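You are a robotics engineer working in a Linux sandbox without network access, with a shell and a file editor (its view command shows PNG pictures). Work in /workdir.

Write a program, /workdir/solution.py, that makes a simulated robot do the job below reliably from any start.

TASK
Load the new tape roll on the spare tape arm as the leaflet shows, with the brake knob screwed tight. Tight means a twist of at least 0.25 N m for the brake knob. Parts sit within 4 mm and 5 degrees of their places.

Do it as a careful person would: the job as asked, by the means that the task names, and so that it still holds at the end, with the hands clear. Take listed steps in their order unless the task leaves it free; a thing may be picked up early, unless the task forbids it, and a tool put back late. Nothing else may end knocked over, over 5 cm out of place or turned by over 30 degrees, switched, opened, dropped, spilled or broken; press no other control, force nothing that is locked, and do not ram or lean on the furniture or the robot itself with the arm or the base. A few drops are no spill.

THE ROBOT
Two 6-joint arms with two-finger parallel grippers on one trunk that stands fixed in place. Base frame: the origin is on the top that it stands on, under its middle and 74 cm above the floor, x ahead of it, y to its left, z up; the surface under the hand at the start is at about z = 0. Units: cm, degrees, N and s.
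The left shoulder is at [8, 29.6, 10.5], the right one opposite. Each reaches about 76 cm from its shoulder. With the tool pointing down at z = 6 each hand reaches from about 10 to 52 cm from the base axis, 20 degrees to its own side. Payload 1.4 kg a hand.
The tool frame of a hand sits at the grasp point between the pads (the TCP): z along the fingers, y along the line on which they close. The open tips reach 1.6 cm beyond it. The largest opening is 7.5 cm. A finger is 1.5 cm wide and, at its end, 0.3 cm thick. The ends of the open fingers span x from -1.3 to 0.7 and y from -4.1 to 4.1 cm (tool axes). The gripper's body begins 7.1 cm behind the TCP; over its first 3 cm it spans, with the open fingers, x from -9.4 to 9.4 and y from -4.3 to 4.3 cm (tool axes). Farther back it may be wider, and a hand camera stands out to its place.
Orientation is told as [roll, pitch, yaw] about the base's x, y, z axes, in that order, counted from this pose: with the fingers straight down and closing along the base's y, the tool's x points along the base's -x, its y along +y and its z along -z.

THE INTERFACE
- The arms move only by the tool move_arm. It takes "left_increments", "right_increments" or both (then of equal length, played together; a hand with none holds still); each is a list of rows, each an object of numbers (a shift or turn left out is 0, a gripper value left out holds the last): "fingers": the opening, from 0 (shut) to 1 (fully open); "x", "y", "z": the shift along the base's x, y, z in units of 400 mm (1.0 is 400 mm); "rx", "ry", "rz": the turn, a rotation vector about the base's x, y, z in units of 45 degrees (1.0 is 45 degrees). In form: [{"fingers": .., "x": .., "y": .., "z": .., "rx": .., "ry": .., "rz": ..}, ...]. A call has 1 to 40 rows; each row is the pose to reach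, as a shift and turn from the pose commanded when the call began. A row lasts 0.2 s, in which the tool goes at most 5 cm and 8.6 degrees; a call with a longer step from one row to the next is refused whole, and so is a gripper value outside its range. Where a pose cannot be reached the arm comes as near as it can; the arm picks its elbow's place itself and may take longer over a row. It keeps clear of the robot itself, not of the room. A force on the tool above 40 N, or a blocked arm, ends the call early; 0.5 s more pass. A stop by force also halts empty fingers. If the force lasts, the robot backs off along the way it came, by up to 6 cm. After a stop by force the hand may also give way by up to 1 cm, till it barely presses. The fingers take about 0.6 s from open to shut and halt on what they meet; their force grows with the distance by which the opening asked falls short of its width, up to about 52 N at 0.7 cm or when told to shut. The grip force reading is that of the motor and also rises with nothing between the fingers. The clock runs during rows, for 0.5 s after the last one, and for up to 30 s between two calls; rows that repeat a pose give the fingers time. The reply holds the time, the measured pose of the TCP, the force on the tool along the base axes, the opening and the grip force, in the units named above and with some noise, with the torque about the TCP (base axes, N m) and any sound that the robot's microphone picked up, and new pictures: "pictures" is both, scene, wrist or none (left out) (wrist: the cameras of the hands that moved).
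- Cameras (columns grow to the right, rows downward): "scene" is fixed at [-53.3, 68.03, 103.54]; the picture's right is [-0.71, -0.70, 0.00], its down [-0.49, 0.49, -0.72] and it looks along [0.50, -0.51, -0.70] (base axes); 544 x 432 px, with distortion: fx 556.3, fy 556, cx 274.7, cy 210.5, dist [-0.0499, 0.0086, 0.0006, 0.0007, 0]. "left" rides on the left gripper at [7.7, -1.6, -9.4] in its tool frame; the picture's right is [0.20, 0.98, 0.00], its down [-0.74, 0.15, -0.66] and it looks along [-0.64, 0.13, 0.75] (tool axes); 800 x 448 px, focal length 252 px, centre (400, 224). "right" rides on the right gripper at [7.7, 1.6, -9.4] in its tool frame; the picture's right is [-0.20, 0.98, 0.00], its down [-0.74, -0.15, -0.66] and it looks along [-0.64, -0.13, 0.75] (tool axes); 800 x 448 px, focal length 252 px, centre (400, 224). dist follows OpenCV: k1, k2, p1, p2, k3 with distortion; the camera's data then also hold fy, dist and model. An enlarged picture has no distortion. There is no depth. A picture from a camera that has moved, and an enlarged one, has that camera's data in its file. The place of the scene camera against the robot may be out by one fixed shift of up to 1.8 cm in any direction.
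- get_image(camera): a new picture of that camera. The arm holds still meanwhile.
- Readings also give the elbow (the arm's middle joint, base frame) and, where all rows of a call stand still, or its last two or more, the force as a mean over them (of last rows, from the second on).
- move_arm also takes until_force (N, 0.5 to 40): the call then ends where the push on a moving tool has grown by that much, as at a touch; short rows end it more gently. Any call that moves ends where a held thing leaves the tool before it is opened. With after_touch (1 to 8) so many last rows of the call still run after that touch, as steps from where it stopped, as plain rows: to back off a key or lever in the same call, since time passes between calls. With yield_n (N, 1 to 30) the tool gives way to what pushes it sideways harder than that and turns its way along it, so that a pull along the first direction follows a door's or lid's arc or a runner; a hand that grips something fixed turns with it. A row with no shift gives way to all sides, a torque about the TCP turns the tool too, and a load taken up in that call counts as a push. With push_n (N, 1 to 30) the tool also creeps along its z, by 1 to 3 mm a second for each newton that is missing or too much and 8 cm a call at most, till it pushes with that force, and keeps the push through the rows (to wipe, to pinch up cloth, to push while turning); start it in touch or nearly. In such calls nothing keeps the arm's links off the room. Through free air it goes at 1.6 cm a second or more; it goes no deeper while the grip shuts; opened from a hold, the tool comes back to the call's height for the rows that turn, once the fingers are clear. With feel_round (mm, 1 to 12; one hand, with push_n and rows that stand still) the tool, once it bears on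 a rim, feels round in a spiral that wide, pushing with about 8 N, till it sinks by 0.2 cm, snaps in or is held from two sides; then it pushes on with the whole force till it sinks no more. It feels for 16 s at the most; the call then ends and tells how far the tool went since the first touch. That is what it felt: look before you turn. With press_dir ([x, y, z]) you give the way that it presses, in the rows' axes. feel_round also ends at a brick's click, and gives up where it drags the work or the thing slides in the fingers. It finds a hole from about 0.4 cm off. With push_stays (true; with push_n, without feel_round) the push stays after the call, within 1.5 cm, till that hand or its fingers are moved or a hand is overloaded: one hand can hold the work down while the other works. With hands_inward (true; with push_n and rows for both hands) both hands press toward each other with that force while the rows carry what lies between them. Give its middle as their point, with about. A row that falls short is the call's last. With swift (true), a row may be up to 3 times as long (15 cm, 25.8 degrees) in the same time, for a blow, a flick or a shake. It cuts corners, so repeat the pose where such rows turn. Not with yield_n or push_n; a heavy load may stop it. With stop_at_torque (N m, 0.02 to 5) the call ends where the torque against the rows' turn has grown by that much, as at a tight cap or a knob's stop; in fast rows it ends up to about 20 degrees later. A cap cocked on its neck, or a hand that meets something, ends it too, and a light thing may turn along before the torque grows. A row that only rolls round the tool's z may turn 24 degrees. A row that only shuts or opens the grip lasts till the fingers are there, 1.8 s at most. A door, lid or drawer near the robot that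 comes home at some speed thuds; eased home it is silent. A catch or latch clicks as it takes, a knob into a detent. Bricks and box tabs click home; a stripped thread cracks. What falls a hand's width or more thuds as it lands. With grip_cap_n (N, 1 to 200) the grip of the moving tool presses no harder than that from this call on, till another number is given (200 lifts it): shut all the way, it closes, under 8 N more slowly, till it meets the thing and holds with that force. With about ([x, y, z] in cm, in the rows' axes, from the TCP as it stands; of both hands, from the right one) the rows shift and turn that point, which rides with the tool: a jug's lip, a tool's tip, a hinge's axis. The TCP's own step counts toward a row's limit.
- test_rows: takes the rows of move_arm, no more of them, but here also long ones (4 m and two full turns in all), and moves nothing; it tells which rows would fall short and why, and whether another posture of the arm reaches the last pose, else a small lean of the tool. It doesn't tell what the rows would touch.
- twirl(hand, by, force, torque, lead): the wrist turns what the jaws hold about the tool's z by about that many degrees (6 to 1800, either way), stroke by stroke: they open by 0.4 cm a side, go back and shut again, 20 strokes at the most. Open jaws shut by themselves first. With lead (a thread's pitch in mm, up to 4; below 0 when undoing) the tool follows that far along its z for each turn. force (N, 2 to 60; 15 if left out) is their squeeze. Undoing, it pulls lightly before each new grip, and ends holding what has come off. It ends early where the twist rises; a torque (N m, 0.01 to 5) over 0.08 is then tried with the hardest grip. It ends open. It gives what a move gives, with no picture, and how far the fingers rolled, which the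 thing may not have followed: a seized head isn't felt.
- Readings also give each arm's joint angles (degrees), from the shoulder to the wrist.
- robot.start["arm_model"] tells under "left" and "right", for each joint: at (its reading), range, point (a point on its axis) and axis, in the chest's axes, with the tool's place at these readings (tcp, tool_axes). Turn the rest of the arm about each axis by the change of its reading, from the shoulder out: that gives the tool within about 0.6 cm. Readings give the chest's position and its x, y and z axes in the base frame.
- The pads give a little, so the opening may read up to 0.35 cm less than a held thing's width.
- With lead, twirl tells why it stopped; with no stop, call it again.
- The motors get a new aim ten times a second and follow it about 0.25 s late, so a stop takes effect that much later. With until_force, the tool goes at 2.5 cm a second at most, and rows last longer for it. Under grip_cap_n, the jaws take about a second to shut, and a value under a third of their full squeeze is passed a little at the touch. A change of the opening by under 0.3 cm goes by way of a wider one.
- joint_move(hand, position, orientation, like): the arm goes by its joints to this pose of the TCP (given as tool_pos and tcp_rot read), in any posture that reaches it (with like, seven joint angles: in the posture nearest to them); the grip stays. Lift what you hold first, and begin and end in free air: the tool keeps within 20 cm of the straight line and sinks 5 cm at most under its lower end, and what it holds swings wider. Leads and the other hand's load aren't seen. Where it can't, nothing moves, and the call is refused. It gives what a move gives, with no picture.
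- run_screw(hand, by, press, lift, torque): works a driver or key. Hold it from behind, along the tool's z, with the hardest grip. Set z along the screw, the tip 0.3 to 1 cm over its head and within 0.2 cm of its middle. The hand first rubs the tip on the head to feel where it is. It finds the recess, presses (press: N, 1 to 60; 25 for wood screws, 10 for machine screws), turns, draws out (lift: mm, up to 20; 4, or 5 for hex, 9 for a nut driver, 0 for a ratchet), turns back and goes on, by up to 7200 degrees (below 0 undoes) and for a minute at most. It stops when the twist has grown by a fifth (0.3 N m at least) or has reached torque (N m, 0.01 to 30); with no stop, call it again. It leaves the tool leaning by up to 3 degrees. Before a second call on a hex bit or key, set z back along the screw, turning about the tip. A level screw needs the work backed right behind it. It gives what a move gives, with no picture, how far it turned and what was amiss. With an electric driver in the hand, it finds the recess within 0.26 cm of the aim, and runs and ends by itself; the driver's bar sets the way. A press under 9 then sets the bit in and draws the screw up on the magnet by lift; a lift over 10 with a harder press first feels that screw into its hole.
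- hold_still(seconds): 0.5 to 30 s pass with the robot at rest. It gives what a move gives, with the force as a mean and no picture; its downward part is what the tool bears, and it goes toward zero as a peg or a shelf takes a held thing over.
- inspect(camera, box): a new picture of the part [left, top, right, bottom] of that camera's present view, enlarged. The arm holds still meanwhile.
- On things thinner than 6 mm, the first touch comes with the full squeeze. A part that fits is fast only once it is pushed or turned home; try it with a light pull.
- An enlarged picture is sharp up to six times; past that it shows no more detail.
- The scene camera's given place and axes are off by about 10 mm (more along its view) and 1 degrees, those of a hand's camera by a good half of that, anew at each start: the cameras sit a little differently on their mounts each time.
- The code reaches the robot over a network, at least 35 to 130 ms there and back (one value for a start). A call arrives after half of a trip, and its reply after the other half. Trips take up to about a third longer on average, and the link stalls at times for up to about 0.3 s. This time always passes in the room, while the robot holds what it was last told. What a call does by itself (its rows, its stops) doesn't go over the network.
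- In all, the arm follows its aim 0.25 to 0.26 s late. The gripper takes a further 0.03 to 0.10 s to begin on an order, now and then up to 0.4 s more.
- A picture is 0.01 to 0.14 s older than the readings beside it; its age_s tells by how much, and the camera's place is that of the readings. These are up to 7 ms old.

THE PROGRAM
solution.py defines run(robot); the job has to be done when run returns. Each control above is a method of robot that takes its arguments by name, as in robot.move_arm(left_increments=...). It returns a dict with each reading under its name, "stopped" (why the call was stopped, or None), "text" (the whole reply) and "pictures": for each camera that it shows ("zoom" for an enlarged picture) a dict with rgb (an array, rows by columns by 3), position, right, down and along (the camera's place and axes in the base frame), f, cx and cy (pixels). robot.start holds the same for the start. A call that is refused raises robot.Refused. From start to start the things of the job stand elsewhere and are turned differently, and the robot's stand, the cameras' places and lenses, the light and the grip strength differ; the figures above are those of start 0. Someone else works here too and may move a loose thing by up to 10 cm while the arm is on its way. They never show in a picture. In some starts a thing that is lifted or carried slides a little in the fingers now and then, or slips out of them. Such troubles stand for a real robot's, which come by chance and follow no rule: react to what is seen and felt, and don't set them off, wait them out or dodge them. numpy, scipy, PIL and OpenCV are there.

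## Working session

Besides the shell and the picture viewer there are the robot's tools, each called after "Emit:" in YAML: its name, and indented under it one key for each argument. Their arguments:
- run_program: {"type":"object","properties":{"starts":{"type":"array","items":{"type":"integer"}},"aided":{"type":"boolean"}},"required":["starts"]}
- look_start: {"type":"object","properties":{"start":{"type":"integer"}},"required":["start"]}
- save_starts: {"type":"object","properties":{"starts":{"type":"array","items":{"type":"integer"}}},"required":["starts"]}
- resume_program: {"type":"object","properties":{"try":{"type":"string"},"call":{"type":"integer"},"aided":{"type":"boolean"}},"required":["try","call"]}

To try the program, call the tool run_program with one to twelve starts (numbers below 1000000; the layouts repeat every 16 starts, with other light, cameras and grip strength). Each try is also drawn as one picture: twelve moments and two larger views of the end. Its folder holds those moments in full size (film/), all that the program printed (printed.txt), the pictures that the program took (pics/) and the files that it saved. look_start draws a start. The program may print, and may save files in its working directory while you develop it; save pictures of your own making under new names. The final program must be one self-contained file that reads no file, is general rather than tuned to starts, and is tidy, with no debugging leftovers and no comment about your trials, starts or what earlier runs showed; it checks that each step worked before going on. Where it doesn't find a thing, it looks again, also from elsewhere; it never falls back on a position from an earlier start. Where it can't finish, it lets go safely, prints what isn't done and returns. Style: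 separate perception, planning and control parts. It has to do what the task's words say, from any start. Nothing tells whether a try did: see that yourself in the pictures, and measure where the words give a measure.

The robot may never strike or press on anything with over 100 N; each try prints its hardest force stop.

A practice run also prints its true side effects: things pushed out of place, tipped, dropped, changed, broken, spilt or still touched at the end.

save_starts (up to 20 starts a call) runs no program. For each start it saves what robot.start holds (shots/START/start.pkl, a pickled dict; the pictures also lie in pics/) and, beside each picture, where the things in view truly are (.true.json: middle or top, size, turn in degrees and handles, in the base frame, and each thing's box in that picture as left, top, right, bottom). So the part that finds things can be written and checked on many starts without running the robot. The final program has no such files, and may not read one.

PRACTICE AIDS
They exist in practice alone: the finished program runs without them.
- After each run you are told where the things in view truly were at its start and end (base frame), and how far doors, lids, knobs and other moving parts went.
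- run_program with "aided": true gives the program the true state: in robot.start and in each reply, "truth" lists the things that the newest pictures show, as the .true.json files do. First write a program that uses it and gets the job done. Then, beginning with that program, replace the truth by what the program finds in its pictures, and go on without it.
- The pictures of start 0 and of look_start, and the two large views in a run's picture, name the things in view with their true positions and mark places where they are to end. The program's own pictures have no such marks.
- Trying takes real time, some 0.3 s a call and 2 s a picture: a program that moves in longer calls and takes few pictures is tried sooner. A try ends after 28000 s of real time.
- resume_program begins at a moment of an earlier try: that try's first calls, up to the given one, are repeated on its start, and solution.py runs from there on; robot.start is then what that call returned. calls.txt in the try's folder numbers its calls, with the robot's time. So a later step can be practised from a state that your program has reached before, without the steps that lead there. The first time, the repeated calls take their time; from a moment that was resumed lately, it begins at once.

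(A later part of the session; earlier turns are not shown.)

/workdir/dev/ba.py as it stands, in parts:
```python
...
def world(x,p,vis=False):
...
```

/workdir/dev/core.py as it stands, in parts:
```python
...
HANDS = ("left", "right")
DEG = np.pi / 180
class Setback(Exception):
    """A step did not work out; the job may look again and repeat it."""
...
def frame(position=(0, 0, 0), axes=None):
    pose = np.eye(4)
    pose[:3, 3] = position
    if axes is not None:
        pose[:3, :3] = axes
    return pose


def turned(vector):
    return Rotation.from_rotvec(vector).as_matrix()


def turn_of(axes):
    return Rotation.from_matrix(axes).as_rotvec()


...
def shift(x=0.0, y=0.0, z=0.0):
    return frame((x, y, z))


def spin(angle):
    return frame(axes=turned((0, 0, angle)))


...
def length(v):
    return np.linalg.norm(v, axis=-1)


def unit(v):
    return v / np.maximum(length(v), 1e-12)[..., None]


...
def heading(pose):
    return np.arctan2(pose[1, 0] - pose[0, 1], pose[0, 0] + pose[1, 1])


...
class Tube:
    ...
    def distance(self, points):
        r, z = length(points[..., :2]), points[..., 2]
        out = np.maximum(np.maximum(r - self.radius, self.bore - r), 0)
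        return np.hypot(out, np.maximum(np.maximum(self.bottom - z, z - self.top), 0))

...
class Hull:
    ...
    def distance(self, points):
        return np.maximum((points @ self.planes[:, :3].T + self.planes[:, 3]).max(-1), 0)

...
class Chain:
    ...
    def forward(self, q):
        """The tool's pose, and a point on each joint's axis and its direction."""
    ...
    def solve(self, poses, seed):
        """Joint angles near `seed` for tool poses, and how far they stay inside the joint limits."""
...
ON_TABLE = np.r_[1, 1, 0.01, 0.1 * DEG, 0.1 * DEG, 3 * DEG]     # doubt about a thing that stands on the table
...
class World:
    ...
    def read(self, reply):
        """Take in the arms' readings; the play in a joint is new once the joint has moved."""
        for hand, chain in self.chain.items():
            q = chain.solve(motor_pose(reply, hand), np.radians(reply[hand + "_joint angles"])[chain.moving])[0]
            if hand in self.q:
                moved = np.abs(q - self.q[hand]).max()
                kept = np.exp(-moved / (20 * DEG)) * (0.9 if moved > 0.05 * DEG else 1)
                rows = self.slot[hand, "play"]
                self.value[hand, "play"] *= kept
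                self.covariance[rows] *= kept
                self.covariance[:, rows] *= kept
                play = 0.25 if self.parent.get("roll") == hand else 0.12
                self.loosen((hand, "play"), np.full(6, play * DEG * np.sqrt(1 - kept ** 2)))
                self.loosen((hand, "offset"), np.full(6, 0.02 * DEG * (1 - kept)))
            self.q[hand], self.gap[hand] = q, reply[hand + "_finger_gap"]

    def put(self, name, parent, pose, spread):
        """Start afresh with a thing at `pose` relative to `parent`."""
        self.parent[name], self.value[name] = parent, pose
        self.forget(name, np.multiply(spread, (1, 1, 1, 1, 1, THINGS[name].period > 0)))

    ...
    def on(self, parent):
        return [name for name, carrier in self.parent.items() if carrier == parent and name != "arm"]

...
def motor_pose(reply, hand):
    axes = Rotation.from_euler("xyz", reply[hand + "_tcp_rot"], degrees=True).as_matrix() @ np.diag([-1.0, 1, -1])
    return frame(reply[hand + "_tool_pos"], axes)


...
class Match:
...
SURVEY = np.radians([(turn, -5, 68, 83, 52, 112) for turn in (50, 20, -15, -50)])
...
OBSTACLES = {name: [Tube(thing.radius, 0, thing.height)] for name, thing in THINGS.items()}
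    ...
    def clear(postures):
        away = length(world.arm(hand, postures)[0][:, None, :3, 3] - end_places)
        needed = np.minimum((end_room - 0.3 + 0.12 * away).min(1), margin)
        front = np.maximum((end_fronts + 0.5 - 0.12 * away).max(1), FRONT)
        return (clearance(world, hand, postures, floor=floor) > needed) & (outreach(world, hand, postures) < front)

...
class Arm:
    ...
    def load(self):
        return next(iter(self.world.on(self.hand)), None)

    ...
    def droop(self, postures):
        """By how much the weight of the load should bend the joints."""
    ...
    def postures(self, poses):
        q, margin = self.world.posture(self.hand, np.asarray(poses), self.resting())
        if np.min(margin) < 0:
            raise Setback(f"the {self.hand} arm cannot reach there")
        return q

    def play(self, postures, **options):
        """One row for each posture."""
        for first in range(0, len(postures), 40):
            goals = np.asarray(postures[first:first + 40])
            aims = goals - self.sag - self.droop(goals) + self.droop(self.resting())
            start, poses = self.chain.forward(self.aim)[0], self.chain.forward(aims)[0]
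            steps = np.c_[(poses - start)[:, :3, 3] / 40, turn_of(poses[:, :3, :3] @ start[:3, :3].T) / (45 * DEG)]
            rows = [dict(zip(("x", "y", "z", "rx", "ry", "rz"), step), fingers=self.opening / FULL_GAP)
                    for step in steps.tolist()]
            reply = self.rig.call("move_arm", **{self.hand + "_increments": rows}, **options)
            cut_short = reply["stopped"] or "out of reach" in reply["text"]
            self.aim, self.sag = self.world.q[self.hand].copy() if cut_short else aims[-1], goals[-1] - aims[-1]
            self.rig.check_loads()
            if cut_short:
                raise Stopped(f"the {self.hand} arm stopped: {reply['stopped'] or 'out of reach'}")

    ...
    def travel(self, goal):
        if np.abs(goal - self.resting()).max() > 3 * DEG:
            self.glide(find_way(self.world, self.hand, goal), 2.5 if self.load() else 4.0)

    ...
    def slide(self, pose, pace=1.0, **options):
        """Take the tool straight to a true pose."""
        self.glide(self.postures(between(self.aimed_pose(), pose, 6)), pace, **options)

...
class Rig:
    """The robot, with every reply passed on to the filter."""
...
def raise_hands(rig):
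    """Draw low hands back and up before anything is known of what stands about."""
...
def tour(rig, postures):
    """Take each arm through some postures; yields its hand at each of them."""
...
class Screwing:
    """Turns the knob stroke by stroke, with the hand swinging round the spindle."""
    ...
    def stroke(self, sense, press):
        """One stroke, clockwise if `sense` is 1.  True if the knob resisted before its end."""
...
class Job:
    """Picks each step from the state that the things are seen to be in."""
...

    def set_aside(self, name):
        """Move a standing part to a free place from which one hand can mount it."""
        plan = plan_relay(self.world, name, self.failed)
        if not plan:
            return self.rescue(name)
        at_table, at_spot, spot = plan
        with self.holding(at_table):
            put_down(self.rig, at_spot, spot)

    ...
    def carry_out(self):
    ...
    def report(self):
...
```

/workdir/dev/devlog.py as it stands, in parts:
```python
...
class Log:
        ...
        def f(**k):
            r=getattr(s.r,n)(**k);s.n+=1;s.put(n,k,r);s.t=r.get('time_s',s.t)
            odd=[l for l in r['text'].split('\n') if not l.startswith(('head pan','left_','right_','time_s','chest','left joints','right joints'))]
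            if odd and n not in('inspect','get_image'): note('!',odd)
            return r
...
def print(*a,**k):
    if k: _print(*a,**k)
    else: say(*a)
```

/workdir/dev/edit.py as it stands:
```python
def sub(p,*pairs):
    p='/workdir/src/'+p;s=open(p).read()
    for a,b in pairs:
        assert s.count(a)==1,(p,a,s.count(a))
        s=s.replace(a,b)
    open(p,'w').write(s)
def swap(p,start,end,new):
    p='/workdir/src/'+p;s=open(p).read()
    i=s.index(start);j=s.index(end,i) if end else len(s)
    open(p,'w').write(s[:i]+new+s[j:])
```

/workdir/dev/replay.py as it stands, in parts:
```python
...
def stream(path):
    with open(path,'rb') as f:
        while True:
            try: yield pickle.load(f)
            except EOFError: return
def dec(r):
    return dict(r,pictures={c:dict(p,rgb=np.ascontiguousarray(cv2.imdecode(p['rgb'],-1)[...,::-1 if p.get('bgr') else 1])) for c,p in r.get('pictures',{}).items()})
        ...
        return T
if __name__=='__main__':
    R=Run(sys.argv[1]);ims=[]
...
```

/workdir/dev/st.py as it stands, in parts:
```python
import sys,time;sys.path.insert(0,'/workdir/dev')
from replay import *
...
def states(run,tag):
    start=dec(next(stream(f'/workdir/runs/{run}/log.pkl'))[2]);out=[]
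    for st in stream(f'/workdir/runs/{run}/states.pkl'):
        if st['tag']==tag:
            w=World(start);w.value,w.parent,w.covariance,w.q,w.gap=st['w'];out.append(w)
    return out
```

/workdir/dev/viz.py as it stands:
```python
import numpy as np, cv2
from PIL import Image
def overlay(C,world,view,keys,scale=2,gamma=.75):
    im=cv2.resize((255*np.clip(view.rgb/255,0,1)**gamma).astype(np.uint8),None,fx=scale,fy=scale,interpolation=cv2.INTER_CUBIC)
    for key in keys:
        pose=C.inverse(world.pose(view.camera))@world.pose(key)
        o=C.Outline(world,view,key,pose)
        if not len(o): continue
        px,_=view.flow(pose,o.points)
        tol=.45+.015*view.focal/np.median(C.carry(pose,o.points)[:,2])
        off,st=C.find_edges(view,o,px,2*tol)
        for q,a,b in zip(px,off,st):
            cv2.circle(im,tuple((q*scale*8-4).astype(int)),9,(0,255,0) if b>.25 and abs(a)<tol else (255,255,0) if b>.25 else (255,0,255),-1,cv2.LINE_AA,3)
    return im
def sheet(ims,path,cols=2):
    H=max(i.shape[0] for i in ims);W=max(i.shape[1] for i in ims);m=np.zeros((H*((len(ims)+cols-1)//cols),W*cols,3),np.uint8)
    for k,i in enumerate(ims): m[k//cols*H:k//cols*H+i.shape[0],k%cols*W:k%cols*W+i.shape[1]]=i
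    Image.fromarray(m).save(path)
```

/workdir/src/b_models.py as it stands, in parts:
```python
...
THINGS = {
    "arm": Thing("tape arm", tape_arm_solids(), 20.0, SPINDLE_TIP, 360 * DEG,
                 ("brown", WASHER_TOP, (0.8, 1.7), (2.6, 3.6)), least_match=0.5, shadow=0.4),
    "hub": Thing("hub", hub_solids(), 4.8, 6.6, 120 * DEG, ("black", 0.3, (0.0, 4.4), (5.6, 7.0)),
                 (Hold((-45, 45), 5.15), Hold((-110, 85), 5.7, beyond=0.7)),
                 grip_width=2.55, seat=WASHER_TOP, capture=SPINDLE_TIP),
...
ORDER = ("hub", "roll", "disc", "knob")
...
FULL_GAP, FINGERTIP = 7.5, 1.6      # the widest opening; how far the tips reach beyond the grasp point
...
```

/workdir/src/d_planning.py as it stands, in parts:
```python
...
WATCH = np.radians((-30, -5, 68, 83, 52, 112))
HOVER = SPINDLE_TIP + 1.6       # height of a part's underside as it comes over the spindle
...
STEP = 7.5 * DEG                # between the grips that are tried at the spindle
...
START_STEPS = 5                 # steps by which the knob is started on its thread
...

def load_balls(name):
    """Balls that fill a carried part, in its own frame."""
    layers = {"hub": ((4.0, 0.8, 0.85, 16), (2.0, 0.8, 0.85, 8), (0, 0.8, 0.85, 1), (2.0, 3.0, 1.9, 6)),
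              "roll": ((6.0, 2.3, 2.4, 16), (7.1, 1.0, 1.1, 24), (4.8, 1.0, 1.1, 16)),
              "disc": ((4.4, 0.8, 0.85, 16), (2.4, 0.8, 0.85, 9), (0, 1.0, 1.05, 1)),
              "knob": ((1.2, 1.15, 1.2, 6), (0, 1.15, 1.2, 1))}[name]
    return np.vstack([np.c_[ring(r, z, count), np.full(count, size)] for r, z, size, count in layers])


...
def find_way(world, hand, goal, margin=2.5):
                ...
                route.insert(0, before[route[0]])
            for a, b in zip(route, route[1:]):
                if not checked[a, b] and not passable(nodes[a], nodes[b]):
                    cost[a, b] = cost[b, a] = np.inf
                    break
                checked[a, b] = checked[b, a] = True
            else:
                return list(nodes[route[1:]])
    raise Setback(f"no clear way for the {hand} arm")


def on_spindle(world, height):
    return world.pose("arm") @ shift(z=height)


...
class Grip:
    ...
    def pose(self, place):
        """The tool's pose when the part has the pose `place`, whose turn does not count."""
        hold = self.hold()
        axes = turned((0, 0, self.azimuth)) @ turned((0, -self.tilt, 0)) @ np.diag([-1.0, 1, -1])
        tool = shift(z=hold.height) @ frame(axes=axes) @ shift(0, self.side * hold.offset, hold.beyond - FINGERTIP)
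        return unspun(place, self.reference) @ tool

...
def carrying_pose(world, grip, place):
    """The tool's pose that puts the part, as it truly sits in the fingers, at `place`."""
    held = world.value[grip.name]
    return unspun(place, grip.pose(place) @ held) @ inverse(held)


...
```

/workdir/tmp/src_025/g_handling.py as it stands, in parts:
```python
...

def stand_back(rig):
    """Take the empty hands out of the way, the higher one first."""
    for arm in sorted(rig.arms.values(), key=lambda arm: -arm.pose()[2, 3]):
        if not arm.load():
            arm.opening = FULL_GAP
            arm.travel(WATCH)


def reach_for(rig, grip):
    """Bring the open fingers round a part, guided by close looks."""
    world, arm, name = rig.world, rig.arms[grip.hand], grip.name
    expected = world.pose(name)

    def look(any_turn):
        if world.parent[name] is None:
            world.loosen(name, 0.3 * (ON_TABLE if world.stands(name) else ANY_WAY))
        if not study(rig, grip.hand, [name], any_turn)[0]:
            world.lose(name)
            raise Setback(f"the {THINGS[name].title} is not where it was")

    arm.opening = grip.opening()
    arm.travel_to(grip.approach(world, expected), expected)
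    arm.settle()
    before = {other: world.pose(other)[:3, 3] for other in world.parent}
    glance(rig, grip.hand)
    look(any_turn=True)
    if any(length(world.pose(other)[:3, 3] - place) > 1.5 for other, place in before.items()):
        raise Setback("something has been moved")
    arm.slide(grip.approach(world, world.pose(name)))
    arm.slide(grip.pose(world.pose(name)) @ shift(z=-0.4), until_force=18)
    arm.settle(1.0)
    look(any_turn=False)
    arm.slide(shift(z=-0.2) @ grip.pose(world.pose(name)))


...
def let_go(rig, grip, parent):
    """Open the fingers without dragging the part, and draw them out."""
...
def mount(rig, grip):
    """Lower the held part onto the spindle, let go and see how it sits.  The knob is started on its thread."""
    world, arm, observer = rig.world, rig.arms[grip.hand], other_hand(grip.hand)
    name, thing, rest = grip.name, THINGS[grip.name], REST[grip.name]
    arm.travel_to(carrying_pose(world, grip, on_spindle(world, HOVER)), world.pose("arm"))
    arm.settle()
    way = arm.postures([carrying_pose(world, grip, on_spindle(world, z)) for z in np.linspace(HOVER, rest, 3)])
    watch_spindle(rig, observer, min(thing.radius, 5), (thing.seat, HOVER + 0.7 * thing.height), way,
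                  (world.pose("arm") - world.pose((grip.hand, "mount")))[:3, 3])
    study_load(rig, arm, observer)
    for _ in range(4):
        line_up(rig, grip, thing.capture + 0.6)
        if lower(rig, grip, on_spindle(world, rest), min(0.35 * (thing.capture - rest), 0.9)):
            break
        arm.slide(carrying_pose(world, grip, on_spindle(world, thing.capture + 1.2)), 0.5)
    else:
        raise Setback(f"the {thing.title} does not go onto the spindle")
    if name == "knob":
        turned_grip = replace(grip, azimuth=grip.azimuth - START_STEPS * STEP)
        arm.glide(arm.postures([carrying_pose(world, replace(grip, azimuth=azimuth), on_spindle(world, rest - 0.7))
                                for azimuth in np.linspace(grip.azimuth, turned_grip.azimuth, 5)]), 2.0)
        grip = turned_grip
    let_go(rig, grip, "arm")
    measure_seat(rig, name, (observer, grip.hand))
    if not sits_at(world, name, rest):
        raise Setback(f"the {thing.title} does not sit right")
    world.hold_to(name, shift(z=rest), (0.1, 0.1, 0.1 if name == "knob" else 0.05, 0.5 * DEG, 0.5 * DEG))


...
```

```bash
cd /workdir && cat > tmp/s.py <<'E'
import sys;sys.path.insert(0,'/workdir/dev')
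from edit import *
sub('d_planning.py',('''def load_balls(name):''','''class Blocked(Setback):
    """No clear way was found."""


def load_balls(name):'''),
('raise Setback(f"no clear way for the {hand} arm")','raise Blocked(f"no clear way for the {hand} arm")'))
swap('g_handling.py','def stand_back','def reach_for','''def stand_back(rig):
    """Take the empty hands out of the way: the higher one first, unless the other one blocks it."""
    arms = sorted((arm for arm in rig.arms.values() if not arm.load()), key=lambda arm: -arm.pose()[2, 3])
    for arm in arms:
        arm.opening = FULL_GAP
        with suppress(Blocked):
            arm.travel(WATCH)
    for arm in arms:
        arm.travel(WATCH)


''')
sub('g_handling.py',('''    way = arm.postures([carrying_pose(world, grip, on_spindle(world, z)) for z in np.linspace(HOVER, rest, 3)])
''','''    last_grip = replace(grip, azimuth=grip.azimuth - START_STEPS * STEP) if name == "knob" else grip
    way = arm.postures([carrying_pose(world, held, on_spindle(world, height))
                        for held, height in product((grip, last_grip), (HOVER, rest))])
'''),
('''        turned_grip = replace(grip, azimuth=grip.azimuth - START_STEPS * STEP)
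''',''),
('''np.linspace(grip.azimuth, turned_grip.azimuth, 5)]), 2.0)
        grip = turned_grip
    let_go(rig, grip, "arm")''','''np.linspace(grip.azimuth, last_grip.azimuth, 5)]), 2.0)
    let_go(rig, last_grip, "arm")'''))
E
python tmp/s.py && python build.py devlog && cat > tmp/lay.py <<'E'
import sys,glob,re,pickle;sys.path.insert(0,'dev')
from st import *
out={}
for d in sorted(glob.glob('runs/02[2-8]*')):
    s=int(d.split('start')[1])%16
    if s in out: continue
    try: w=states(d[5:],'fit')[0]
    except Exception as e: continue
    if len(w.on(None))<4: continue
    out[s]=d[5:]
    print(s,d[5:],' '.join(f"{n} {w.pose(n)[0,3]:.0f},{w.pose(n)[1,3]:.0f}" for n in THINGS),'head %.0f'%(heading(w.pose('arm'))/DEG))
print(sorted(out));pickle.dump(out,open('tmp/lay.pkl','wb'))
E
OMP_NUM_THREADS=1 python tmp/lay.py
```

```text
2 022_start34 arm 26,15 hub 31,-1 roll 29,42 disc 5,-14 knob 34,-22 head 0
3 022_start35 arm 30,10 hub 46,-31 roll 38,25 disc 12,10 knob 20,-15 head -0
4 022_start36 arm 32,-0 hub 35,16 roll 36,36 disc 19,-18 knob 32,-15 head -1
5 022_start37 arm 31,-9 hub 22,-19 roll 30,12 disc 35,-33 knob 32,-19 head -1
6 022_start38 arm 30,-1 hub 12,-12 roll 21,14 disc 26,-24 knob 40,-15 head -1
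7 022_start39 arm 32,-20 hub 32,-40 roll 27,-2 disc 32,-54 knob 20,-19 head -1
8 022_start40 arm 26,-5 hub 29,8 roll 25,28 disc 24,-27 knob 40,-22 head 0
9 022_start41 arm 30,1 hub 19,-21 roll 34,41 disc 37,-45 knob 16,7 head 1
11 024_start11 arm 20,-20 hub 17,-36 roll 24,17 disc 23,-60 knob 22,-5 head -0
0 028_start112 arm 21,1 hub 21,-13 roll 22,37 disc 24,-42 knob 28,12 head 0
1 028_start113 arm 32,-20 hub 25,-31 roll 19,4 disc 31,-53 knob 14,-15 head -0
10 028_start122 arm 31,11 hub 18,-1 roll 31,37 disc 19,-19 knob 44,-2 head 0
[0, 1, 2, 3, 4, 5, 6, 7, 8, 9, 10, 11]
```

```bash
cd /workdir && cat > dev/mock.py <<'E'
"""kinematic mock: planning only.  python dev/mock.py FROM TO [mode]"""
import os;os.environ['OMP_NUM_THREADS']='1'
import sys,time,io,contextlib,traceback,pickle;sys.path.insert(0,'/workdir/dev')
import numpy as np,core as C
from core import *
from replay import stream,dec
np.set_printoptions(precision=1,suppress=True,linewidth=200)
if not os.path.exists('/workdir/tmp/mockstart.pkl'): pickle.dump(dec(next(stream('/workdir/runs/028_start116/log.pkl'))[2]),open('/workdir/tmp/mockstart.pkl','wb'))
START=pickle.load(open('/workdir/tmp/mockstart.pkl','rb'))
class Fake:
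    class Refused(Exception): pass
    def __init__(s): s.start=START;s.reply=dict(START);s.cmd={h:motor_pose(START,h) for h in HANDS};s.sv=99;s.t=0;s.q={};s.front=0
    def move_arm(s,**k):
        w=s.rig.world;r=dict(s.reply,stopped=None,text='')
        for h in HANDS:
            rows=k.get(h+'_increments')
            if not rows: continue
            ch=w.chain[h];c=s.cmd[h];q=s.q.get(h,w.q[h]);prev=c;qs=[]
            for x in rows:
                P=frame(c[:3,3]+40*np.array([x['x'],x['y'],x['z']]),turned(45*DEG*np.array([x['rx'],x['ry'],x['rz']]))@c[:3,:3])
                if length((P-prev)[:3,3])>5 or length(turn_of(P[:3,:3]@prev[:3,:3].T))>8.6*DEG: raise s.Refused('row too long')
                prev=P;q2,m=ch.solve(P,q)
                if m<0 and q2[2]>21*DEG: r['text']='out of reach';P=ch.forward(q)[0];print('   OOR',h,np.degrees(q2));break
                q=q2;qs.append(q)
            s.t+=.2*len(rows)+.5;s.cmd[h]=P;s.q[h]=q
            if qs:
                T,p,a=ch.forward(np.array(qs));J=np.concatenate([np.cross(a,T[:,None,:3,3]-p),15*a],-1);s.sv=min(s.sv,np.linalg.svd(J)[1].min())
            qq=q+s.rig.arms[h].droop(q);T=ch.forward(qq)[0]
            r[h+'_tool_pos']=T[:3,3];r[h+'_tcp_rot']=Rotation.from_matrix(T[:3,:3]@np.diag([-1.,1,-1])).as_euler('xyz',degrees=True)
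            r[h+'_joint angles']=np.degrees(np.insert(qq,2,0));g=rows[-1]['fingers']*7.5
            if g==0:
                n=s.rig.arms[h].load() or s.target;g=THINGS[n].grip_width
            r[h+'_finger_gap']=g
        s.reply=r;return r
def layout(rng,mode):
    while True:
        S=np.array([rng.choice([21,26,31,31]),rng.choice(np.arange(-20,21,5))],float);P={}
        for n in ('roll','hub','disc','knob'):
            for _ in range(300):
                R=THINGS[n].radius;gap=3 if mode=='easy' else 0.3
                p=S+rng.uniform(8,44)*unit(rng.normal(size=2))
                if mode!='easy': p+=rng.uniform(3,10)*unit(rng.normal(size=2))*(rng.random()<.3)
                if not(5<p[0]<47 and abs(p[1])<62): continue
                if min(length(p-(6,30)),length(p-(6,-30)))<R+(7 if mode=='easy' else 5.5) or length(p-(-2,0))<R+7: continue
                if min(length(p-(8,30)),length(p-(8,-30)))>42: continue
                if min(s.distance(np.r_[p-S,1.0]) for s in OBSTACLES['arm'])<R+gap: continue
                if any(length(p-o)<R+THINGS[m].radius+gap for m,o in P.items()): continue
                P[n]=p;break
        if len(P)==4: return S,P
def setup(seed,mode):
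    rng=np.random.default_rng(seed);S,P=layout(rng,mode)
    robot=Fake();rig=Rig(robot);robot.rig=rig;w=rig.world
    def survey(rig):
        raise_hands(rig)
        for h in tour(rig,SURVEY[-1:]): pass
        w.put('arm',None,shift(*S),ON_TABLE)
        for n,p in P.items(): w.put(n,None,shift(*p)@spin(rng.uniform(0,6.3)),ON_TABLE)
        for h in HANDS: w.value[h,'offset']=rng.normal(size=6)*np.radians([.7,.5,.5,2,1,1])
    C.survey=survey
    return rig,S,P
C.glance=lambda *a,**k:None
C.study=lambda rig,hand,names,any_turn=False:[1.]*len(names)
def search(rig,name): raise RuntimeError('search '+name)
C.search=search
def lower(rig,grip,place,slack):
    rig.arms[grip.hand].slide(carrying_pose(rig.world,grip,place));return True
C.lower=lower
_close=C.close_on
def close_on(rig,grip): rig.robot.target=grip.name;_close(rig,grip)
C.close_on=close_on
def run_down(s):
    s.stroke(1,.6);s.world.value['knob']=shift(z=THINGS['knob'].seat);s.stroke(1,.15);return True
Screwing.run_down=run_down;Screwing.pull_tight=lambda s:.5
STEPS=[]
for _n in ('fit','rescue','set_aside'):
    def wrap_(f):
        def g(s,n): STEPS.append(f.__name__+':'+n);return f(s,n)
        return g
    setattr(Job,_n,wrap_(getattr(Job,_n)))
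def one(seed,mode):
    rig,S,P=setup(seed,mode);job=Job(rig);STEPS.clear();t=time.time();f=io.StringIO()
    with contextlib.redirect_stdout(f):
        try: job.carry_out()
        except Exception as e: print('EXC',traceback.format_exc()[-400:])
    ok=job.report().startswith('Done')
    msg=Counter(f.getvalue().strip().split('\n'))
    print(seed,'OK ' if ok else 'BAD',f'sv {rig.robot.sv:.1f} {time.time()-t:.0f}s S{S}',*(f'{n}{p}' for n,p in P.items()),[s for s in STEPS if not s.startswith('fit')],{k:v for k,v in msg.items() if k},flush=True)
    return rig,job
if __name__=='__main__':
    for seed in range(int(sys.argv[1]),int(sys.argv[2])): one(seed,sys.argv[3] if len(sys.argv)>3 else 'easy')
E
timeout 300 python dev/mock.py 0 6 | cut -c1-400
```

```text
0 BAD sv 3.9 33s S[31.  5.] roll[41.  40.9] hub[ 31.7 -32.4] disc[28.8 28.1] knob[ 17.3 -12. ] [] {'Setback: the tape roll does not sit right.': 7}
1 BAD sv 4.2 25s S[26.  0.] roll[ 36.4 -40.9] hub[ 38.3 -14.8] disc[43.7 14.3] knob[ 46.9 -28.2] [] {'Setback: the tape roll does not sit right.': 7}
2 BAD sv 2.3 27s S[ 31. -10.] roll[ 27.9 -28.5] hub[ 46.1 -47.1] disc[18.  12.4] knob[ 46.5 -31.9] [] {'Setback: the tape roll does not sit right.': 7}
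3 BAD sv 2.0 57s S[ 31. -20.] roll[26.6 -2.3] hub[ 38.1 -49.9] disc[ 14.1 -49.5] knob[ 25.5 -44.7] [] {'Setback: the tape roll does not sit right.': 7}
4 BAD sv 1.4 62s S[31. 20.] roll[30.8 -9.9] hub[16.9 22.1] disc[10.9 50.3] knob[10.1 -1.4] [] {'Setback: no clear way for the left arm.': 1, 'Setback: the tape roll does not sit right.': 7, 'Setback: the left arm cannot reach there.': 1}
5 BAD sv 2.3 87s S[31. 15.] roll[12.1 46.9] hub[ 36.  -27.8] disc[11.5  4.5] knob[ 25.8 -24. ] [] {'Setback: the tape roll does not sit right.': 7, '   OOR left [ 37.6  -7.1  95.7  88.8  77.7 -45.2]': 1, 'Setback: the left arm stopped: out of reach.': 1, '   OOR left [-23.3   0.8  63.9  88.9  62.5  99.3]': 1, 'While clearing the hands: the left arm stopped: out of reach.': 1, 'Setback: the right a
```

```bash
cd /workdir && sed -i 's/^STEPS=\[\]/STEPS=[];THINGS["roll"].weight=0/' dev/mock.py && (timeout 560 python dev/mock.py 0 30 > tmp/m0.txt & timeout 560 python dev/mock.py 30 60 > tmp/m1.txt; wait); cat tmp/m0.txt tmp/m1.txt | cut -c1-420
```

```text
0 OK  sv 4.0 20s S[31.  5.] roll[41.  40.9] hub[ 31.7 -32.4] disc[28.8 28.1] knob[ 17.3 -12. ] [] {}
1 OK  sv 4.2 17s S[26.  0.] roll[ 36.4 -40.9] hub[ 38.3 -14.8] disc[43.7 14.3] knob[ 46.9 -28.2] [] {}
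2 OK  sv 4.2 19s S[ 31. -10.] roll[ 27.9 -28.5] hub[ 46.1 -47.1] disc[18.  12.4] knob[ 46.5 -31.9] [] {}
3 OK  sv 4.2 20s S[ 31. -20.] roll[26.6 -2.3] hub[ 38.1 -49.9] disc[ 14.1 -49.5] knob[ 25.5 -44.7] [] {}
4 OK  sv 1.4 51s S[31. 20.] roll[30.8 -9.9] hub[16.9 22.1] disc[10.9 50.3] knob[10.1 -1.4] [] {'Setback: no clear way for the left arm.': 1}
5 OK  sv 1.4 42s S[31. 15.] roll[12.1 46.9] hub[ 36.  -27.8] disc[11.5  4.5] knob[ 25.8 -24. ] [] {'Setback: the left arm cannot reach there.': 1}
6 OK  sv 4.2 17s S[26.  0.] roll[ 32.1 -34.8] hub[34.8 39.2] disc[46.2 26. ] knob[ 25.9 -13.4] [] {}
7 OK  sv 3.9 15s S[31.  5.] roll[12.2  6.1] hub[30. 29.] disc[ 20.7 -37.6] knob[ 33.3 -25.6] [] {}
8 OK  sv 2.7 20s S[ 31. -10.] roll[ 23.4 -48.6] hub[43.1  7.7] disc[30.   6.7] knob[20.1  0.2] [] {}
9 OK  sv 2.7 25s S[26. 15.] roll[ 36.7 -26.3] hub[13.5 41.6] disc[ 10.7 -11.8] knob[26.5 23.5] ['set_aside:knob', 'set_aside:hub'] {}
10 OK  sv 3.6 18s S[31. 20.] roll[34.9 46.2] hub[ 8.1 -6.7] disc[17.8 18.7] knob[23.4 38.1] ['set_aside:disc'] {}
11 OK  sv 1.4 91s S[ 21. -15.] roll[18.   6.1] hub[ 11.8 -41.4] disc[22.6 24.2] knob[ 5.  -6.7] ['set_aside:hub', 'rescue:hub', 'set_aside:knob', 'rescue:knob'] {}
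12 OK  sv 2.6 18s S[ 31. -10.] roll[23.1  5.4] hub[ 23.3 -50.5] disc[33.2 32. ] knob[ 45.4 -31.7] [] {}
13 OK  sv 1.6 17s S[31. 15.] roll[16.   4.6] hub[35.9 30.3] disc[ 22.2 -26.6] knob[ 41.1 -10.1] [] {}
14 OK  sv 2.3 28s S[21. 15.] roll[39.6 35.7] hub[ 40.2 -17.2] disc[ 7.9 17.6] knob[11.5 -7.7] ['set_aside:disc'] {'Setback: no place for the left camera to look from.': 1}
15 OK  sv 0.6 29s S[31. 10.] roll[ 6.4 13.2] hub[ 25.1 -21.7] disc[34.8 -4.8] knob[43.5 51.3] ['set_aside:disc'] {}
16 OK  sv 3.0 79s S[31.  5.] roll[ 28.9 -17.1] hub[12.4  7.7] disc[39.9 40.8] knob[12.1 39.4] ['set_aside:knob', 'rescue:knob'] {}
30 BAD sv 4.2 373s S[ 21. -10.] roll[ 30.6 -48.6] hub[16.   1.3] disc[ 46.  -30.5] knob[15.6 32. ] ['set_aside:knob', 'rescue:knob', 'set_aside:knob', 'rescue:knob', 'set_aside:knob', 'rescue:knob', 'set_aside:knob', 'rescue:knob', 'set_aside:knob', 'rescue:knob', 'set_aside:knob', 'rescue:knob', 'set_aside:knob', 'rescue:knob'] {'Setback: no hand can take the brake knob where it lies.': 7}
31 OK  sv 4.2 18s S[31. 20.] roll[41.  50.8] hub[34.8  4.9] disc[14.2 12.8] knob[26.1 35.7] [] {}
32 OK  sv 1.4 79s S[ 31. -15.] roll[29.9 13.6] hub[ 37. -37.] disc[  6.9 -43.3] knob[ 19.7 -19.8] ['set_aside:knob', 'set_aside:disc', 'rescue:disc'] {}
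33 OK  sv 1.8 22s S[31. -5.] roll[42.7 11.6] hub[41.8 30.3] disc[15.4 12.6] knob[ 8.5 -4.8] [] {}
34 OK  sv 2.2 22s S[ 21. -20.] roll[ 33.3 -58.5] hub[12.8  0.4] disc[26.7 11.1] knob[ 44.6 -28.5] [] {'Setback: no place for the right camera to look from.': 2}
35 OK  sv 4.2 18s S[21. -5.] roll[20.9 15.9] hub[ 42.  -26.1] disc[36.  21.9] knob[ 26.9 -31.3] [] {}
```

```bash
cd /workdir && cat > tmp/moved.py <<'E'
import sys,glob,os;sys.path.insert(0,'dev')
from replay import stream
import numpy as np
for d in sorted(glob.glob('runs/01[3-6]*')+glob.glob('runs/022*')+glob.glob('runs/02[6-9]*')):
    if not os.path.exists(d+'/log.pkl'): continue
    T={};held=False
    for i,(n,k,r) in enumerate(stream(d+'/log.pkl')):
        for t in r.get('truth') or []:
            nm=t['name'].split()[-1];c=np.array(t['centre'])
            if nm in T and abs(c[2]-T[nm][2])<.15 and np.linalg.norm(c-T[nm])>1.2 and c[2]<3.5: print(d[5:],i,r.get('time_s'),nm,T[nm],'->',c,'%.1f'%np.linalg.norm(c-T[nm]))
            T[nm]=c
E
OMP_NUM_THREADS=1 python tmp/moved.py
```

```text
013_start3 23 63.2 hub [ 46.9 -30.4   3.3] -> [ 47.4 -24.8   3.3] 5.6
014_start15 148 280.8 disc [ 28.3 -33.5   1. ] -> [ 25.7 -29.    1. ] 5.2
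014_start4 159 320.4 disc [ 18.8 -18.5   1. ] -> [ 14.  -19.9   1. ] 5.0
014_start5 23 71.1 hub [ 21.6 -19.3   3.3] -> [ 19.8 -13.5   3.3] 6.1
014_start7 178 371.4 disc [ 31.9 -53.7   1. ] -> [ 23.4 -56.9   1. ] 9.1
014_start8 46 118.4 hub [28.8  9.4  3.3] -> [23.  13.1  3.3] 6.9
015_start17 50 127.2 hub [ 24.5 -30.9   3.3] -> [ 20.1 -26.4   3.3] 6.3
015_start21 23 67.8 hub [ 21.6 -19.3   3.3] -> [ 16.9 -20.3   3.3] 4.8
015_start25 23 70.8 hub [ 19.5 -21.8   3.3] -> [ 24.3 -15.5   3.3] 7.9
015_start28 23 67.3 hub [22.8 -4.9  3.3] -> [ 23.2 -11.1   3.3] 6.2
015_start28 24 69.9 hub [ 23.2 -11.1   3.3] -> [ 23.5 -14.8   3.3] 3.7
022_start36 28 83.3 knob [27.7 -6.9  1.2] -> [ 30.8 -15.1   1.2] 8.8
022_start38 34 92.4 hub [ 12.9 -10.2   3.4] -> [12.5 -8.6  3.3] 1.7
022_start40 112 256.4 disc [ 24.  -26.5   1. ] -> [ 31.5 -26.8   1. ] 7.5
022_start41 23 69.7 hub [ 19.5 -21.8   3.3] -> [ 18.4 -13.6   3.3] 8.3
028_start122 23 58.4 hub [18.4 -1.4  3.3] -> [14.1  2.5  3.3] 5.8
```

```bash
cd /workdir && python - <<'E'
s=open('dev/mock.py').read()
s=s.replace('''def layout(rng,mode):
''','''REAL=np.array([[21,0,21,-14.2,22.4,35.8,23.9,-43,28.4,10.7],[31,-20,24.5,-30.9,18.1,4.7,31.1,-52.2,21.7,-18.3],[26,15,30.8,-1,29.5,41.9,5.7,-13.7,33.5,-21.7],[31,10,46.9,-30.4,38.4,24.5,12.4,9.7,20.4,-14.9],
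[31,0,33.3,15.6,34.4,36.2,18.8,-18.5,27.7,-6.9],[31,-10,21.6,-19.3,29.6,10.5,34.4,-33.6,31.4,-20.1],[31,0,13.2,-11.1,21.8,14,27.8,-23.3,41,-13.9],[31,-20,31.5,-39.6,26.7,-2,31.9,-53.7,19,-18.4],
[26,-5,29.5,8,25.1,28.2,24,-26.5,40.3,-22.2],[31,0,19.5,-21.8,34.9,39.5,37.2,-45.1,16.7,6.3],[31,10,18.4,-1.4,31.1,36.3,18.7,-19.4,44,-2.7],[21,-20,18.2,-36.4,25.1,16.8,23.9,-60,23.2,-4.9],
[31,20,22.8,-4.9,22.2,46.6,17.9,10.4,24.1,26.9],[31,-10,23.9,-21.1,19.4,13.7,29.1,-38.6,15.6,-7.9],[31,-15,30.2,-34.8,32.6,7.3,36.8,-57.1,21,-12.1],[31,0,20.9,9.8,31.9,26.7,28.3,-33.5,19.7,-5.7]]).reshape(16,5,2)
def real(rng,k):
    S,*ps=REAL[k];P=dict(zip(ORDER,ps));n=rng.choice(ORDER,p=[.4,.15,.25,.2]);R=THINGS[n].radius
    for _ in range(500):
        p=P[n]+rng.uniform(4.5,10)*unit(rng.normal(size=2))
        if p[0]<3 or min(length(p-(6,30)),length(p-(6,-30)))<R+7 or length(p-(-2,0))<R+7: continue
        if min(s.distance(np.r_[p-S,1.0]) for s in OBSTACLES['arm'])<R+1: continue
        if any(length(p-o)<R+THINGS[m].radius+1 for m,o in P.items() if m!=n): continue
        P[n]=p;break
    return S,P
def layout(rng,mode):
''')
s=s.replace("S,P=layout(rng,mode)\n","S,P=real(rng,seed%16) if mode=='real' else layout(rng,mode)\n")
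s=s.replace("        for h in HANDS: w.value[h,'offset']=","        for h in HANDS: w.value[h,'stand']=shift(*rng.normal(size=2)*.8)\n        for h in HANDS: w.value[h,'offset']=")
open('dev/mock.py','w').write(s)
E
nohup python dev/mock.py 0 64 real > tmp/m0.txt 2>&1 &
cd /workdir; nohup python dev/mock.py 64 128 real > tmp/m1.txt 2>&1 &
sleep 575; cat /workdir/tmp/m0.txt /workdir/tmp/m1.txt | wc -l
```

```text
52
```

```bash
sleep 575; cd /workdir; cat tmp/m0.txt tmp/m1.txt | wc -l; cat tmp/m0.txt tmp/m1.txt | grep -v "\[\] {}" | cut -c1-420
```

```text
88
1 OK  sv 4.2 21s S[ 31. -20.] hub[ 24.5 -30.9] roll[20.5 -4.7] disc[ 31.1 -52.2] knob[ 21.7 -18.3] ['set_aside:knob'] {}
2 OK  sv 0.7 21s S[26. 15.] hub[29.8 -7.1] roll[29.5 41.9] disc[  5.7 -13.7] knob[ 33.5 -21.7] [] {'Setback: the left arm cannot reach there.': 1}
7 OK  sv 3.9 21s S[ 31. -20.] hub[ 31.5 -39.6] roll[26.7 -2. ] disc[ 29.1 -62.7] knob[ 19.  -18.4] ['set_aside:knob'] {}
11 BAD sv 3.1 37s S[ 21. -20.] hub[ 24.9 -39.2] roll[25.1 16.8] disc[ 23.9 -60. ] knob[23.2 -4.9] ['set_aside:hub'] {'Setback: no place for the right camera to look from.': 7}
12 OK  sv 3.9 21s S[31. 20.] hub[29.7  1.9] roll[22.2 46.6] disc[17.9 10.4] knob[24.1 26.9] ['set_aside:knob'] {}
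13 OK  sv 2.6 22s S[ 31. -10.] hub[ 23.9 -21.1] roll[19.4 13.7] disc[ 29.1 -38.6] knob[24.8 -7.2] ['set_aside:knob'] {}
15 OK  sv 4.2 18s S[31.  0.] hub[20.9  9.8] roll[31.9 26.7] disc[ 20.8 -38.4] knob[19.7 -5.7] ['set_aside:knob'] {}
17 OK  sv 2.8 22s S[ 31. -20.] hub[ 24.5 -30.9] roll[18.1  4.7] disc[ 31.1 -52.2] knob[ 19.6 -23.3] ['set_aside:knob'] {}
20 OK  sv 3.6 19s S[31.  0.] hub[40.2 17.2] roll[34.4 36.2] disc[ 18.8 -18.5] knob[27.7 -6.9] ['set_aside:knob'] {}
21 OK  sv 3.1 46s S[ 31. -10.] hub[ 21.6 -19.3] roll[29.6 10.5] disc[ 28.8 -39.2] knob[ 31.4 -20.1] ['set_aside:knob'] {}
23 OK  sv 2.3 18s S[ 31. -20.] hub[ 31.5 -39.6] roll[26.7 -2. ] disc[ 31.7 -61.7] knob[ 19.  -18.4] ['set_aside:knob'] {}
27 OK  sv 2.2 22s S[ 21. -20.] hub[ 18.2 -36.4] roll[25.1 16.8] disc[ 28.  -64.6] knob[23.2 -4.9] ['set_aside:hub'] {}
28 OK  sv 4.2 23s S[31. 20.] hub[22.8 -4.9] roll[22.2 46.6] disc[17.9 10.4] knob[28.9 26.8] ['set_aside:knob'] {}
30 OK  sv 0.6 28s S[ 31. -15.] hub[ 23.5 -36.3] roll[32.6  7.3] disc[ 36.8 -57.1] knob[ 21.  -12.1] ['set_aside:knob'] {}
33 OK  sv 3.9 28s S[ 31. -20.] hub[ 24.5 -30.9] roll[25.7  5.2] disc[ 31.1 -52.2] knob[ 21.7 -18.3] ['set_aside:knob'] {}
36 OK  sv 3.7 22s S[31.  0.] hub[28.3 11.1] roll[34.4 36.2] disc[ 18.8 -18.5] knob[27.7 -6.9] ['set_aside:knob'] {}
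37 OK  sv 2.6 60s S[ 31. -10.] hub[ 21.6 -19.3] roll[29.6 10.5] disc[ 27.1 -30. ] knob[ 31.4 -20.1] ['set_aside:knob'] {}
39 OK  sv 4.1 25s S[ 31. -20.] hub[ 31.5 -39.6] roll[31.5  4. ] disc[ 31.9 -53.7] knob[ 19.  -18.4] ['set_aside:knob'] {}
41 OK  sv 1.7 44s S[31.  0.] hub[ 19.5 -21.8] roll[34.9 39.5] disc[ 37.2 -45.1] knob[16.6 15. ] [] {'Setback: the left arm cannot reach there.': 1}
65 OK  sv 3.2 21s S[ 31. -20.] hub[ 29.1 -36.7] roll[18.1  4.7] disc[ 31.1 -52.2] knob[ 21.7 -18.3] ['set_aside:knob'] {}
68 OK  sv 3.5 20s S[31.  0.] hub[33.3 15.6] roll[43.6 36.4] disc[ 18.8 -18.5] knob[27.7 -6.9] ['set_aside:knob'] {}
69 OK  sv 3.5 26s S[ 31. -10.] hub[ 21.6 -19.3] roll[29.6 10.5] disc[ 41.3 -36.2] knob[ 31.4 -20.1] ['set_aside:knob'] {}
70 OK  sv 2.0 20s S[31.  0.] hub[ 16.2 -14.5] roll[21.8 14. ] disc[ 27.8 -23.3] knob[ 41.  -13.9] [] {'Setback: the left arm cannot reach there.': 1}
71 OK  sv 3.9 22s S[ 31. -20.] hub[ 25.7 -44.3] roll[26.7 -2. ] disc[ 31.9 -53.7] knob[ 19.  -18.4] ['set_aside:knob'] {}
75 BAD sv 1.4 36s S[ 21. -20.] hub[ 21.8 -32.5] roll[25.1 16.8] disc[ 23.9 -60. ] knob[23.2 -4.9] [] {'Setback: no place for the right camera to look from.': 7}
76 OK  sv 4.2 19s S[31. 20.] hub[22.8 -4.9] roll[22.2 46.6] disc[17.9 10.4] knob[32.9 31.5] ['set_aside:knob'] {}
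78 OK  sv 1.5 22s S[ 31. -15.] hub[ 30.2 -34.8] roll[26.1  8.2] disc[ 36.8 -57.1] knob[ 21.  -12.1] ['set_aside:knob'] {}
79 OK  sv 4.1 22s S[31.  0.] hub[20.9  9.8] roll[31.9 26.7] disc[ 28.3 -33.5] knob[22.7 -9.6] ['set_aside:knob'] {}
81 OK  sv 3.0 22s S[ 31. -20.] hub[ 24.5 -30.9] roll[13.5  7.9] disc[ 31.1 -52.2] knob[ 21.7 -18.3] ['set_aside:knob'] {}
84 OK  sv 4.2 19s S[31.  0.] hub[33.3 15.6] roll[34.4 36.2] disc[ 10.2 -14.7] knob[27.7 -6.9] ['set_aside:knob'] {}
85 OK  sv 1.7 40s S[ 31. -10.] hub[ 16.6 -24.3] roll[29.6 10.5] disc[ 34.4 -33.6] knob[ 31.4 -20.1] ['set_aside:knob'] {}
87 OK  sv 4.2 20s S[ 31. -20.] hub[ 31.5 -39.6] roll[26.7 -2. ] disc[ 38.  -57.7] knob[ 19.  -18.4] ['set_aside:knob'] {}
89 OK  sv 1.8 19s S[31.  0.] hub[ 19.5 -21.8] roll[34.9 39.5] disc[ 45.6 -42.8] knob[16.7  6.3] [] {'Setback: the left arm cannot reach there.': 1}
91 OK  sv 0.7 25s S[ 21. -20.] hub[ 12.9 -43.8] roll[25.1 16.8] disc[ 23.9 -60. ] knob[23.2 -4.9] [] {'Setback: the right arm cannot reach there.': 1, 'Setback: no place for the right camera to look from.': 1}
92 OK  sv 2.4 25s S[31. 20.] hub[22.8 -4.9] roll[22.2 46.6] disc[14.4  6.9] knob[24.1 26.9] ['set_aside:knob'] {}
93 OK  sv 1.7 52s S[ 31. -10.] hub[ 23.9 -21.1] roll[19.4 13.7] disc[ 29.1 -38.6] knob[22.2 -4.4] ['set_aside:knob'] {}
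94 OK  sv 2.0 25s S[ 31. -15.] hub[ 21.7 -32.5] roll[32.6  7.3] disc[ 36.8 -57.1] knob[ 21.  -12.1] ['set_aside:knob'] {}
95 OK  sv 4.2 27s S[31.  0.] hub[20.9  9.8] roll[41.4 27.2] disc[ 28.3 -33.5] knob[19.7 -5.7] ['set_aside:knob'] {}
97 OK  sv 3.8 29s S[ 31. -20.] hub[ 24.5 -30.9] roll[18.1  4.7] disc[ 28.4 -58.5] knob[ 21.7 -18.3] ['set_aside:knob'] {}
103 OK  sv 3.9 24s S[ 31. -20.] hub[ 23.1 -43.4] roll[26.7 -2. ] disc[ 31.9 -53.7] knob[ 19.  -18.4] ['set_aside:knob'] {}
107 BAD sv 2.5 49s S[ 21. -20.] hub[ 18.2 -36.4] roll[25.1 16.8] disc[ 23.7 -52.9] knob[23.2 -4.9] ['set_aside:hub', 'rescue:hub', 'set_aside:hub'] {'Setback: no place for the right camera to look from.': 7}
```

```bash
cd /workdir; pkill -f dev/mock.py; cat > dev/mock1.py <<'E'
import sys;sys.path.insert(0,'/workdir/dev')
from mock import *
import mock
_init=Setback.__init__
def init(s,*a):
    _init(s,*a);print('   !!',a,[f.name+':'+str(f.lineno) for f in traceback.extract_stack()[3:-1] if f.name not in('g',)],file=sys.stderr)
Setback.__init__=init
_mv=Fake.move_arm
def mv(s,**k):
    old=s.sv;s.sv=99;r=_mv(s,**k)
    if s.sv<1.2: print('   sv %.1f'%s.sv,[np.degrees(s.q[h[:-11]]) for h in k if h.endswith('ments')],[f.name for f in traceback.extract_stack()[4:-3] if f.name!='g'],file=sys.stderr)
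    s.sv=min(old,s.sv);return r
Fake.move_arm=mv
_m=C.mount
def mount(rig,g): print('   mount',g.name,g.hand,'%.0f %.0f'%(g.tilt/DEG,g.azimuth/DEG),file=sys.stderr);_m(rig,g)
C.mount=mount
for seed in sys.argv[2:]: one(int(seed),sys.argv[1])
E
(python dev/mock1.py real 2 41 70 > tmp/a.txt 2>&1 & python dev/mock1.py real 89 91 30 > tmp/b.txt 2>&1; wait); cat tmp/a.txt tmp/b.txt | cut -c1-250
```

```text
   mount hub left 20 -51
   mount roll left 20 -44
   mount disc left 20 -51
   sv 0.8 [array([62.2, 68.4, 22.3, 64.7, 89.5,  0.6])] ['fit', '__enter__', 'holding', 'take', 'reach_for', 'slide', 'glide']
   sv 0.7 [array([62.2, 68.4, 22.3, 64.6, 89.5,  0.6])] ['fit', '__enter__', 'holding', 'take', 'reach_for', 'settle']
   sv 0.8 [array([62.2, 69. , 22.4, 63.9, 89.5,  0.6])] ['fit', '__enter__', 'holding', 'take', 'reach_for', 'slide', 'glide']
   sv 0.8 [array([62.2, 69. , 22.4, 63.9, 89.5,  0.6])] ['fit', '__enter__', 'holding', 'take', 'close_on', 'close_on', 'set_fingers']
   !! ('the left arm cannot reach there',) ['step:2272', 'fit:2243', '__enter__:141', 'holding:2215', 'take:1901', 'slide:1614', 'postures:1570']
   sv 1.0 [array([63.2, 62.5, 28.3, 64.6, 89.5,  0.6])] ['put_away', 'put_down', 'travel_to', 'glide']
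   mount knob right 25 82
2 OK  sv 0.7 26s S[26. 15.] hub[29.8 -7.1] roll[29.5 41.9] disc[  5.7 -13.7] knob[ 33.5 -21.7] [] {'Setback: the left arm cannot reach there.': 1}
   !! ('the left arm cannot reach there',) ['step:2272', 'fit:2243', '__enter__:141', 'holding:2215', 'take:1901', 'slide:1614', 'postures:1570']
   mount hub right 20 49
   mount roll left 20 -33
   mount disc right 20 49
   mount knob right 20 49
41 OK  sv 1.7 44s S[31.  0.] hub[ 19.5 -21.8] roll[34.9 39.5] disc[ 37.2 -45.1] knob[16.6 15. ] [] {'Setback: the left arm cannot reach there.': 1}
   mount hub left 20 -51
   mount roll left 20 -66
   !! ('the left arm cannot reach there',) ['step:2272', 'fit:2243', '__enter__:141', 'holding:2215', 'take:1901', 'slide:1614', 'postures:1570']
   mount disc right 20 52
   mount knob right 20 52
70 OK  sv 2.0 25s S[31.  0.] hub[ 16.2 -14.5] roll[21.8 14. ] disc[ 27.8 -23.3] knob[ 41.  -13.9] [] {'Setback: the left arm cannot reach there.': 1}
   !! ('the left arm cannot reach there',) ['step:2272', 'fit:2243', '__enter__:141', 'holding:2215', 'take:1901', 'slide:1614', 'postures:1570']
   mount hub right 25 52
   mount roll left 20 -50
   mount disc right 20 52
   mount knob left 20 -50
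89 OK  sv 1.8 25s S[31.  0.] hub[ 19.5 -21.8] roll[34.9 39.5] disc[ 45.6 -42.8] knob[16.7  6.3] [] {'Setback: the left arm cannot reach there.': 1}
   !! ('the right arm cannot reach there',) ['step:2272', 'fit:2243', '__enter__:141', 'holding:2215', 'take:1902', 'slide:1614', 'postures:1570']
   mount hub right 30 83
   mount roll left 30 -59
   !! ('no place for the right camera to look from',) ['step:2272', 'fit:2244', 'mount:15', 'mount:1996', 'watch_spindle:1800', 'viewpoint:1518']
   mount roll right 20 83
   mount disc right 20 83
   mount knob left 30 -66
   sv 0.7 [array([ 70.3,  50.8,  21.2,  79.8,  74.3, -30.2])] ['fit', 'mount', 'mount', 'let_go', 'withdraw', 'glide']
   sv 0.8 [array([-30.,  -5.,  68.,  83.,  52., 112.])] ['travel', 'glide']
91 OK  sv 0.7 29s S[ 21. -20.] hub[ 12.9 -43.8] roll[25.1 16.8] disc[ 23.9 -60. ] knob[23.2 -4.9] [] {'Setback: the right arm cannot reach there.': 1, 'Setback: no place for the right camera to look from.': 1}
   mount hub right 20 30
   mount roll right 20 15
   mount disc right 20 30
   mount knob left 30 -54
   sv 0.6 [array([ 57.9,  51.9,  20.4,  80.8,  72.9, -31.3])] ['fit', 'mount', 'mount', 'let_go', 'withdraw', 'glide']
   sv 0.7 [array([-30.,  -5.,  68.,  83.,  52., 112.])] ['travel', 'glide']
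30 OK  sv 0.6 28s S[ 31. -15.] hub[ 23.5 -36.3] roll[32.6  7.3] disc[ 36.8 -57.1] knob[ 21.  -12.1] ['set_aside:knob'] {}
```

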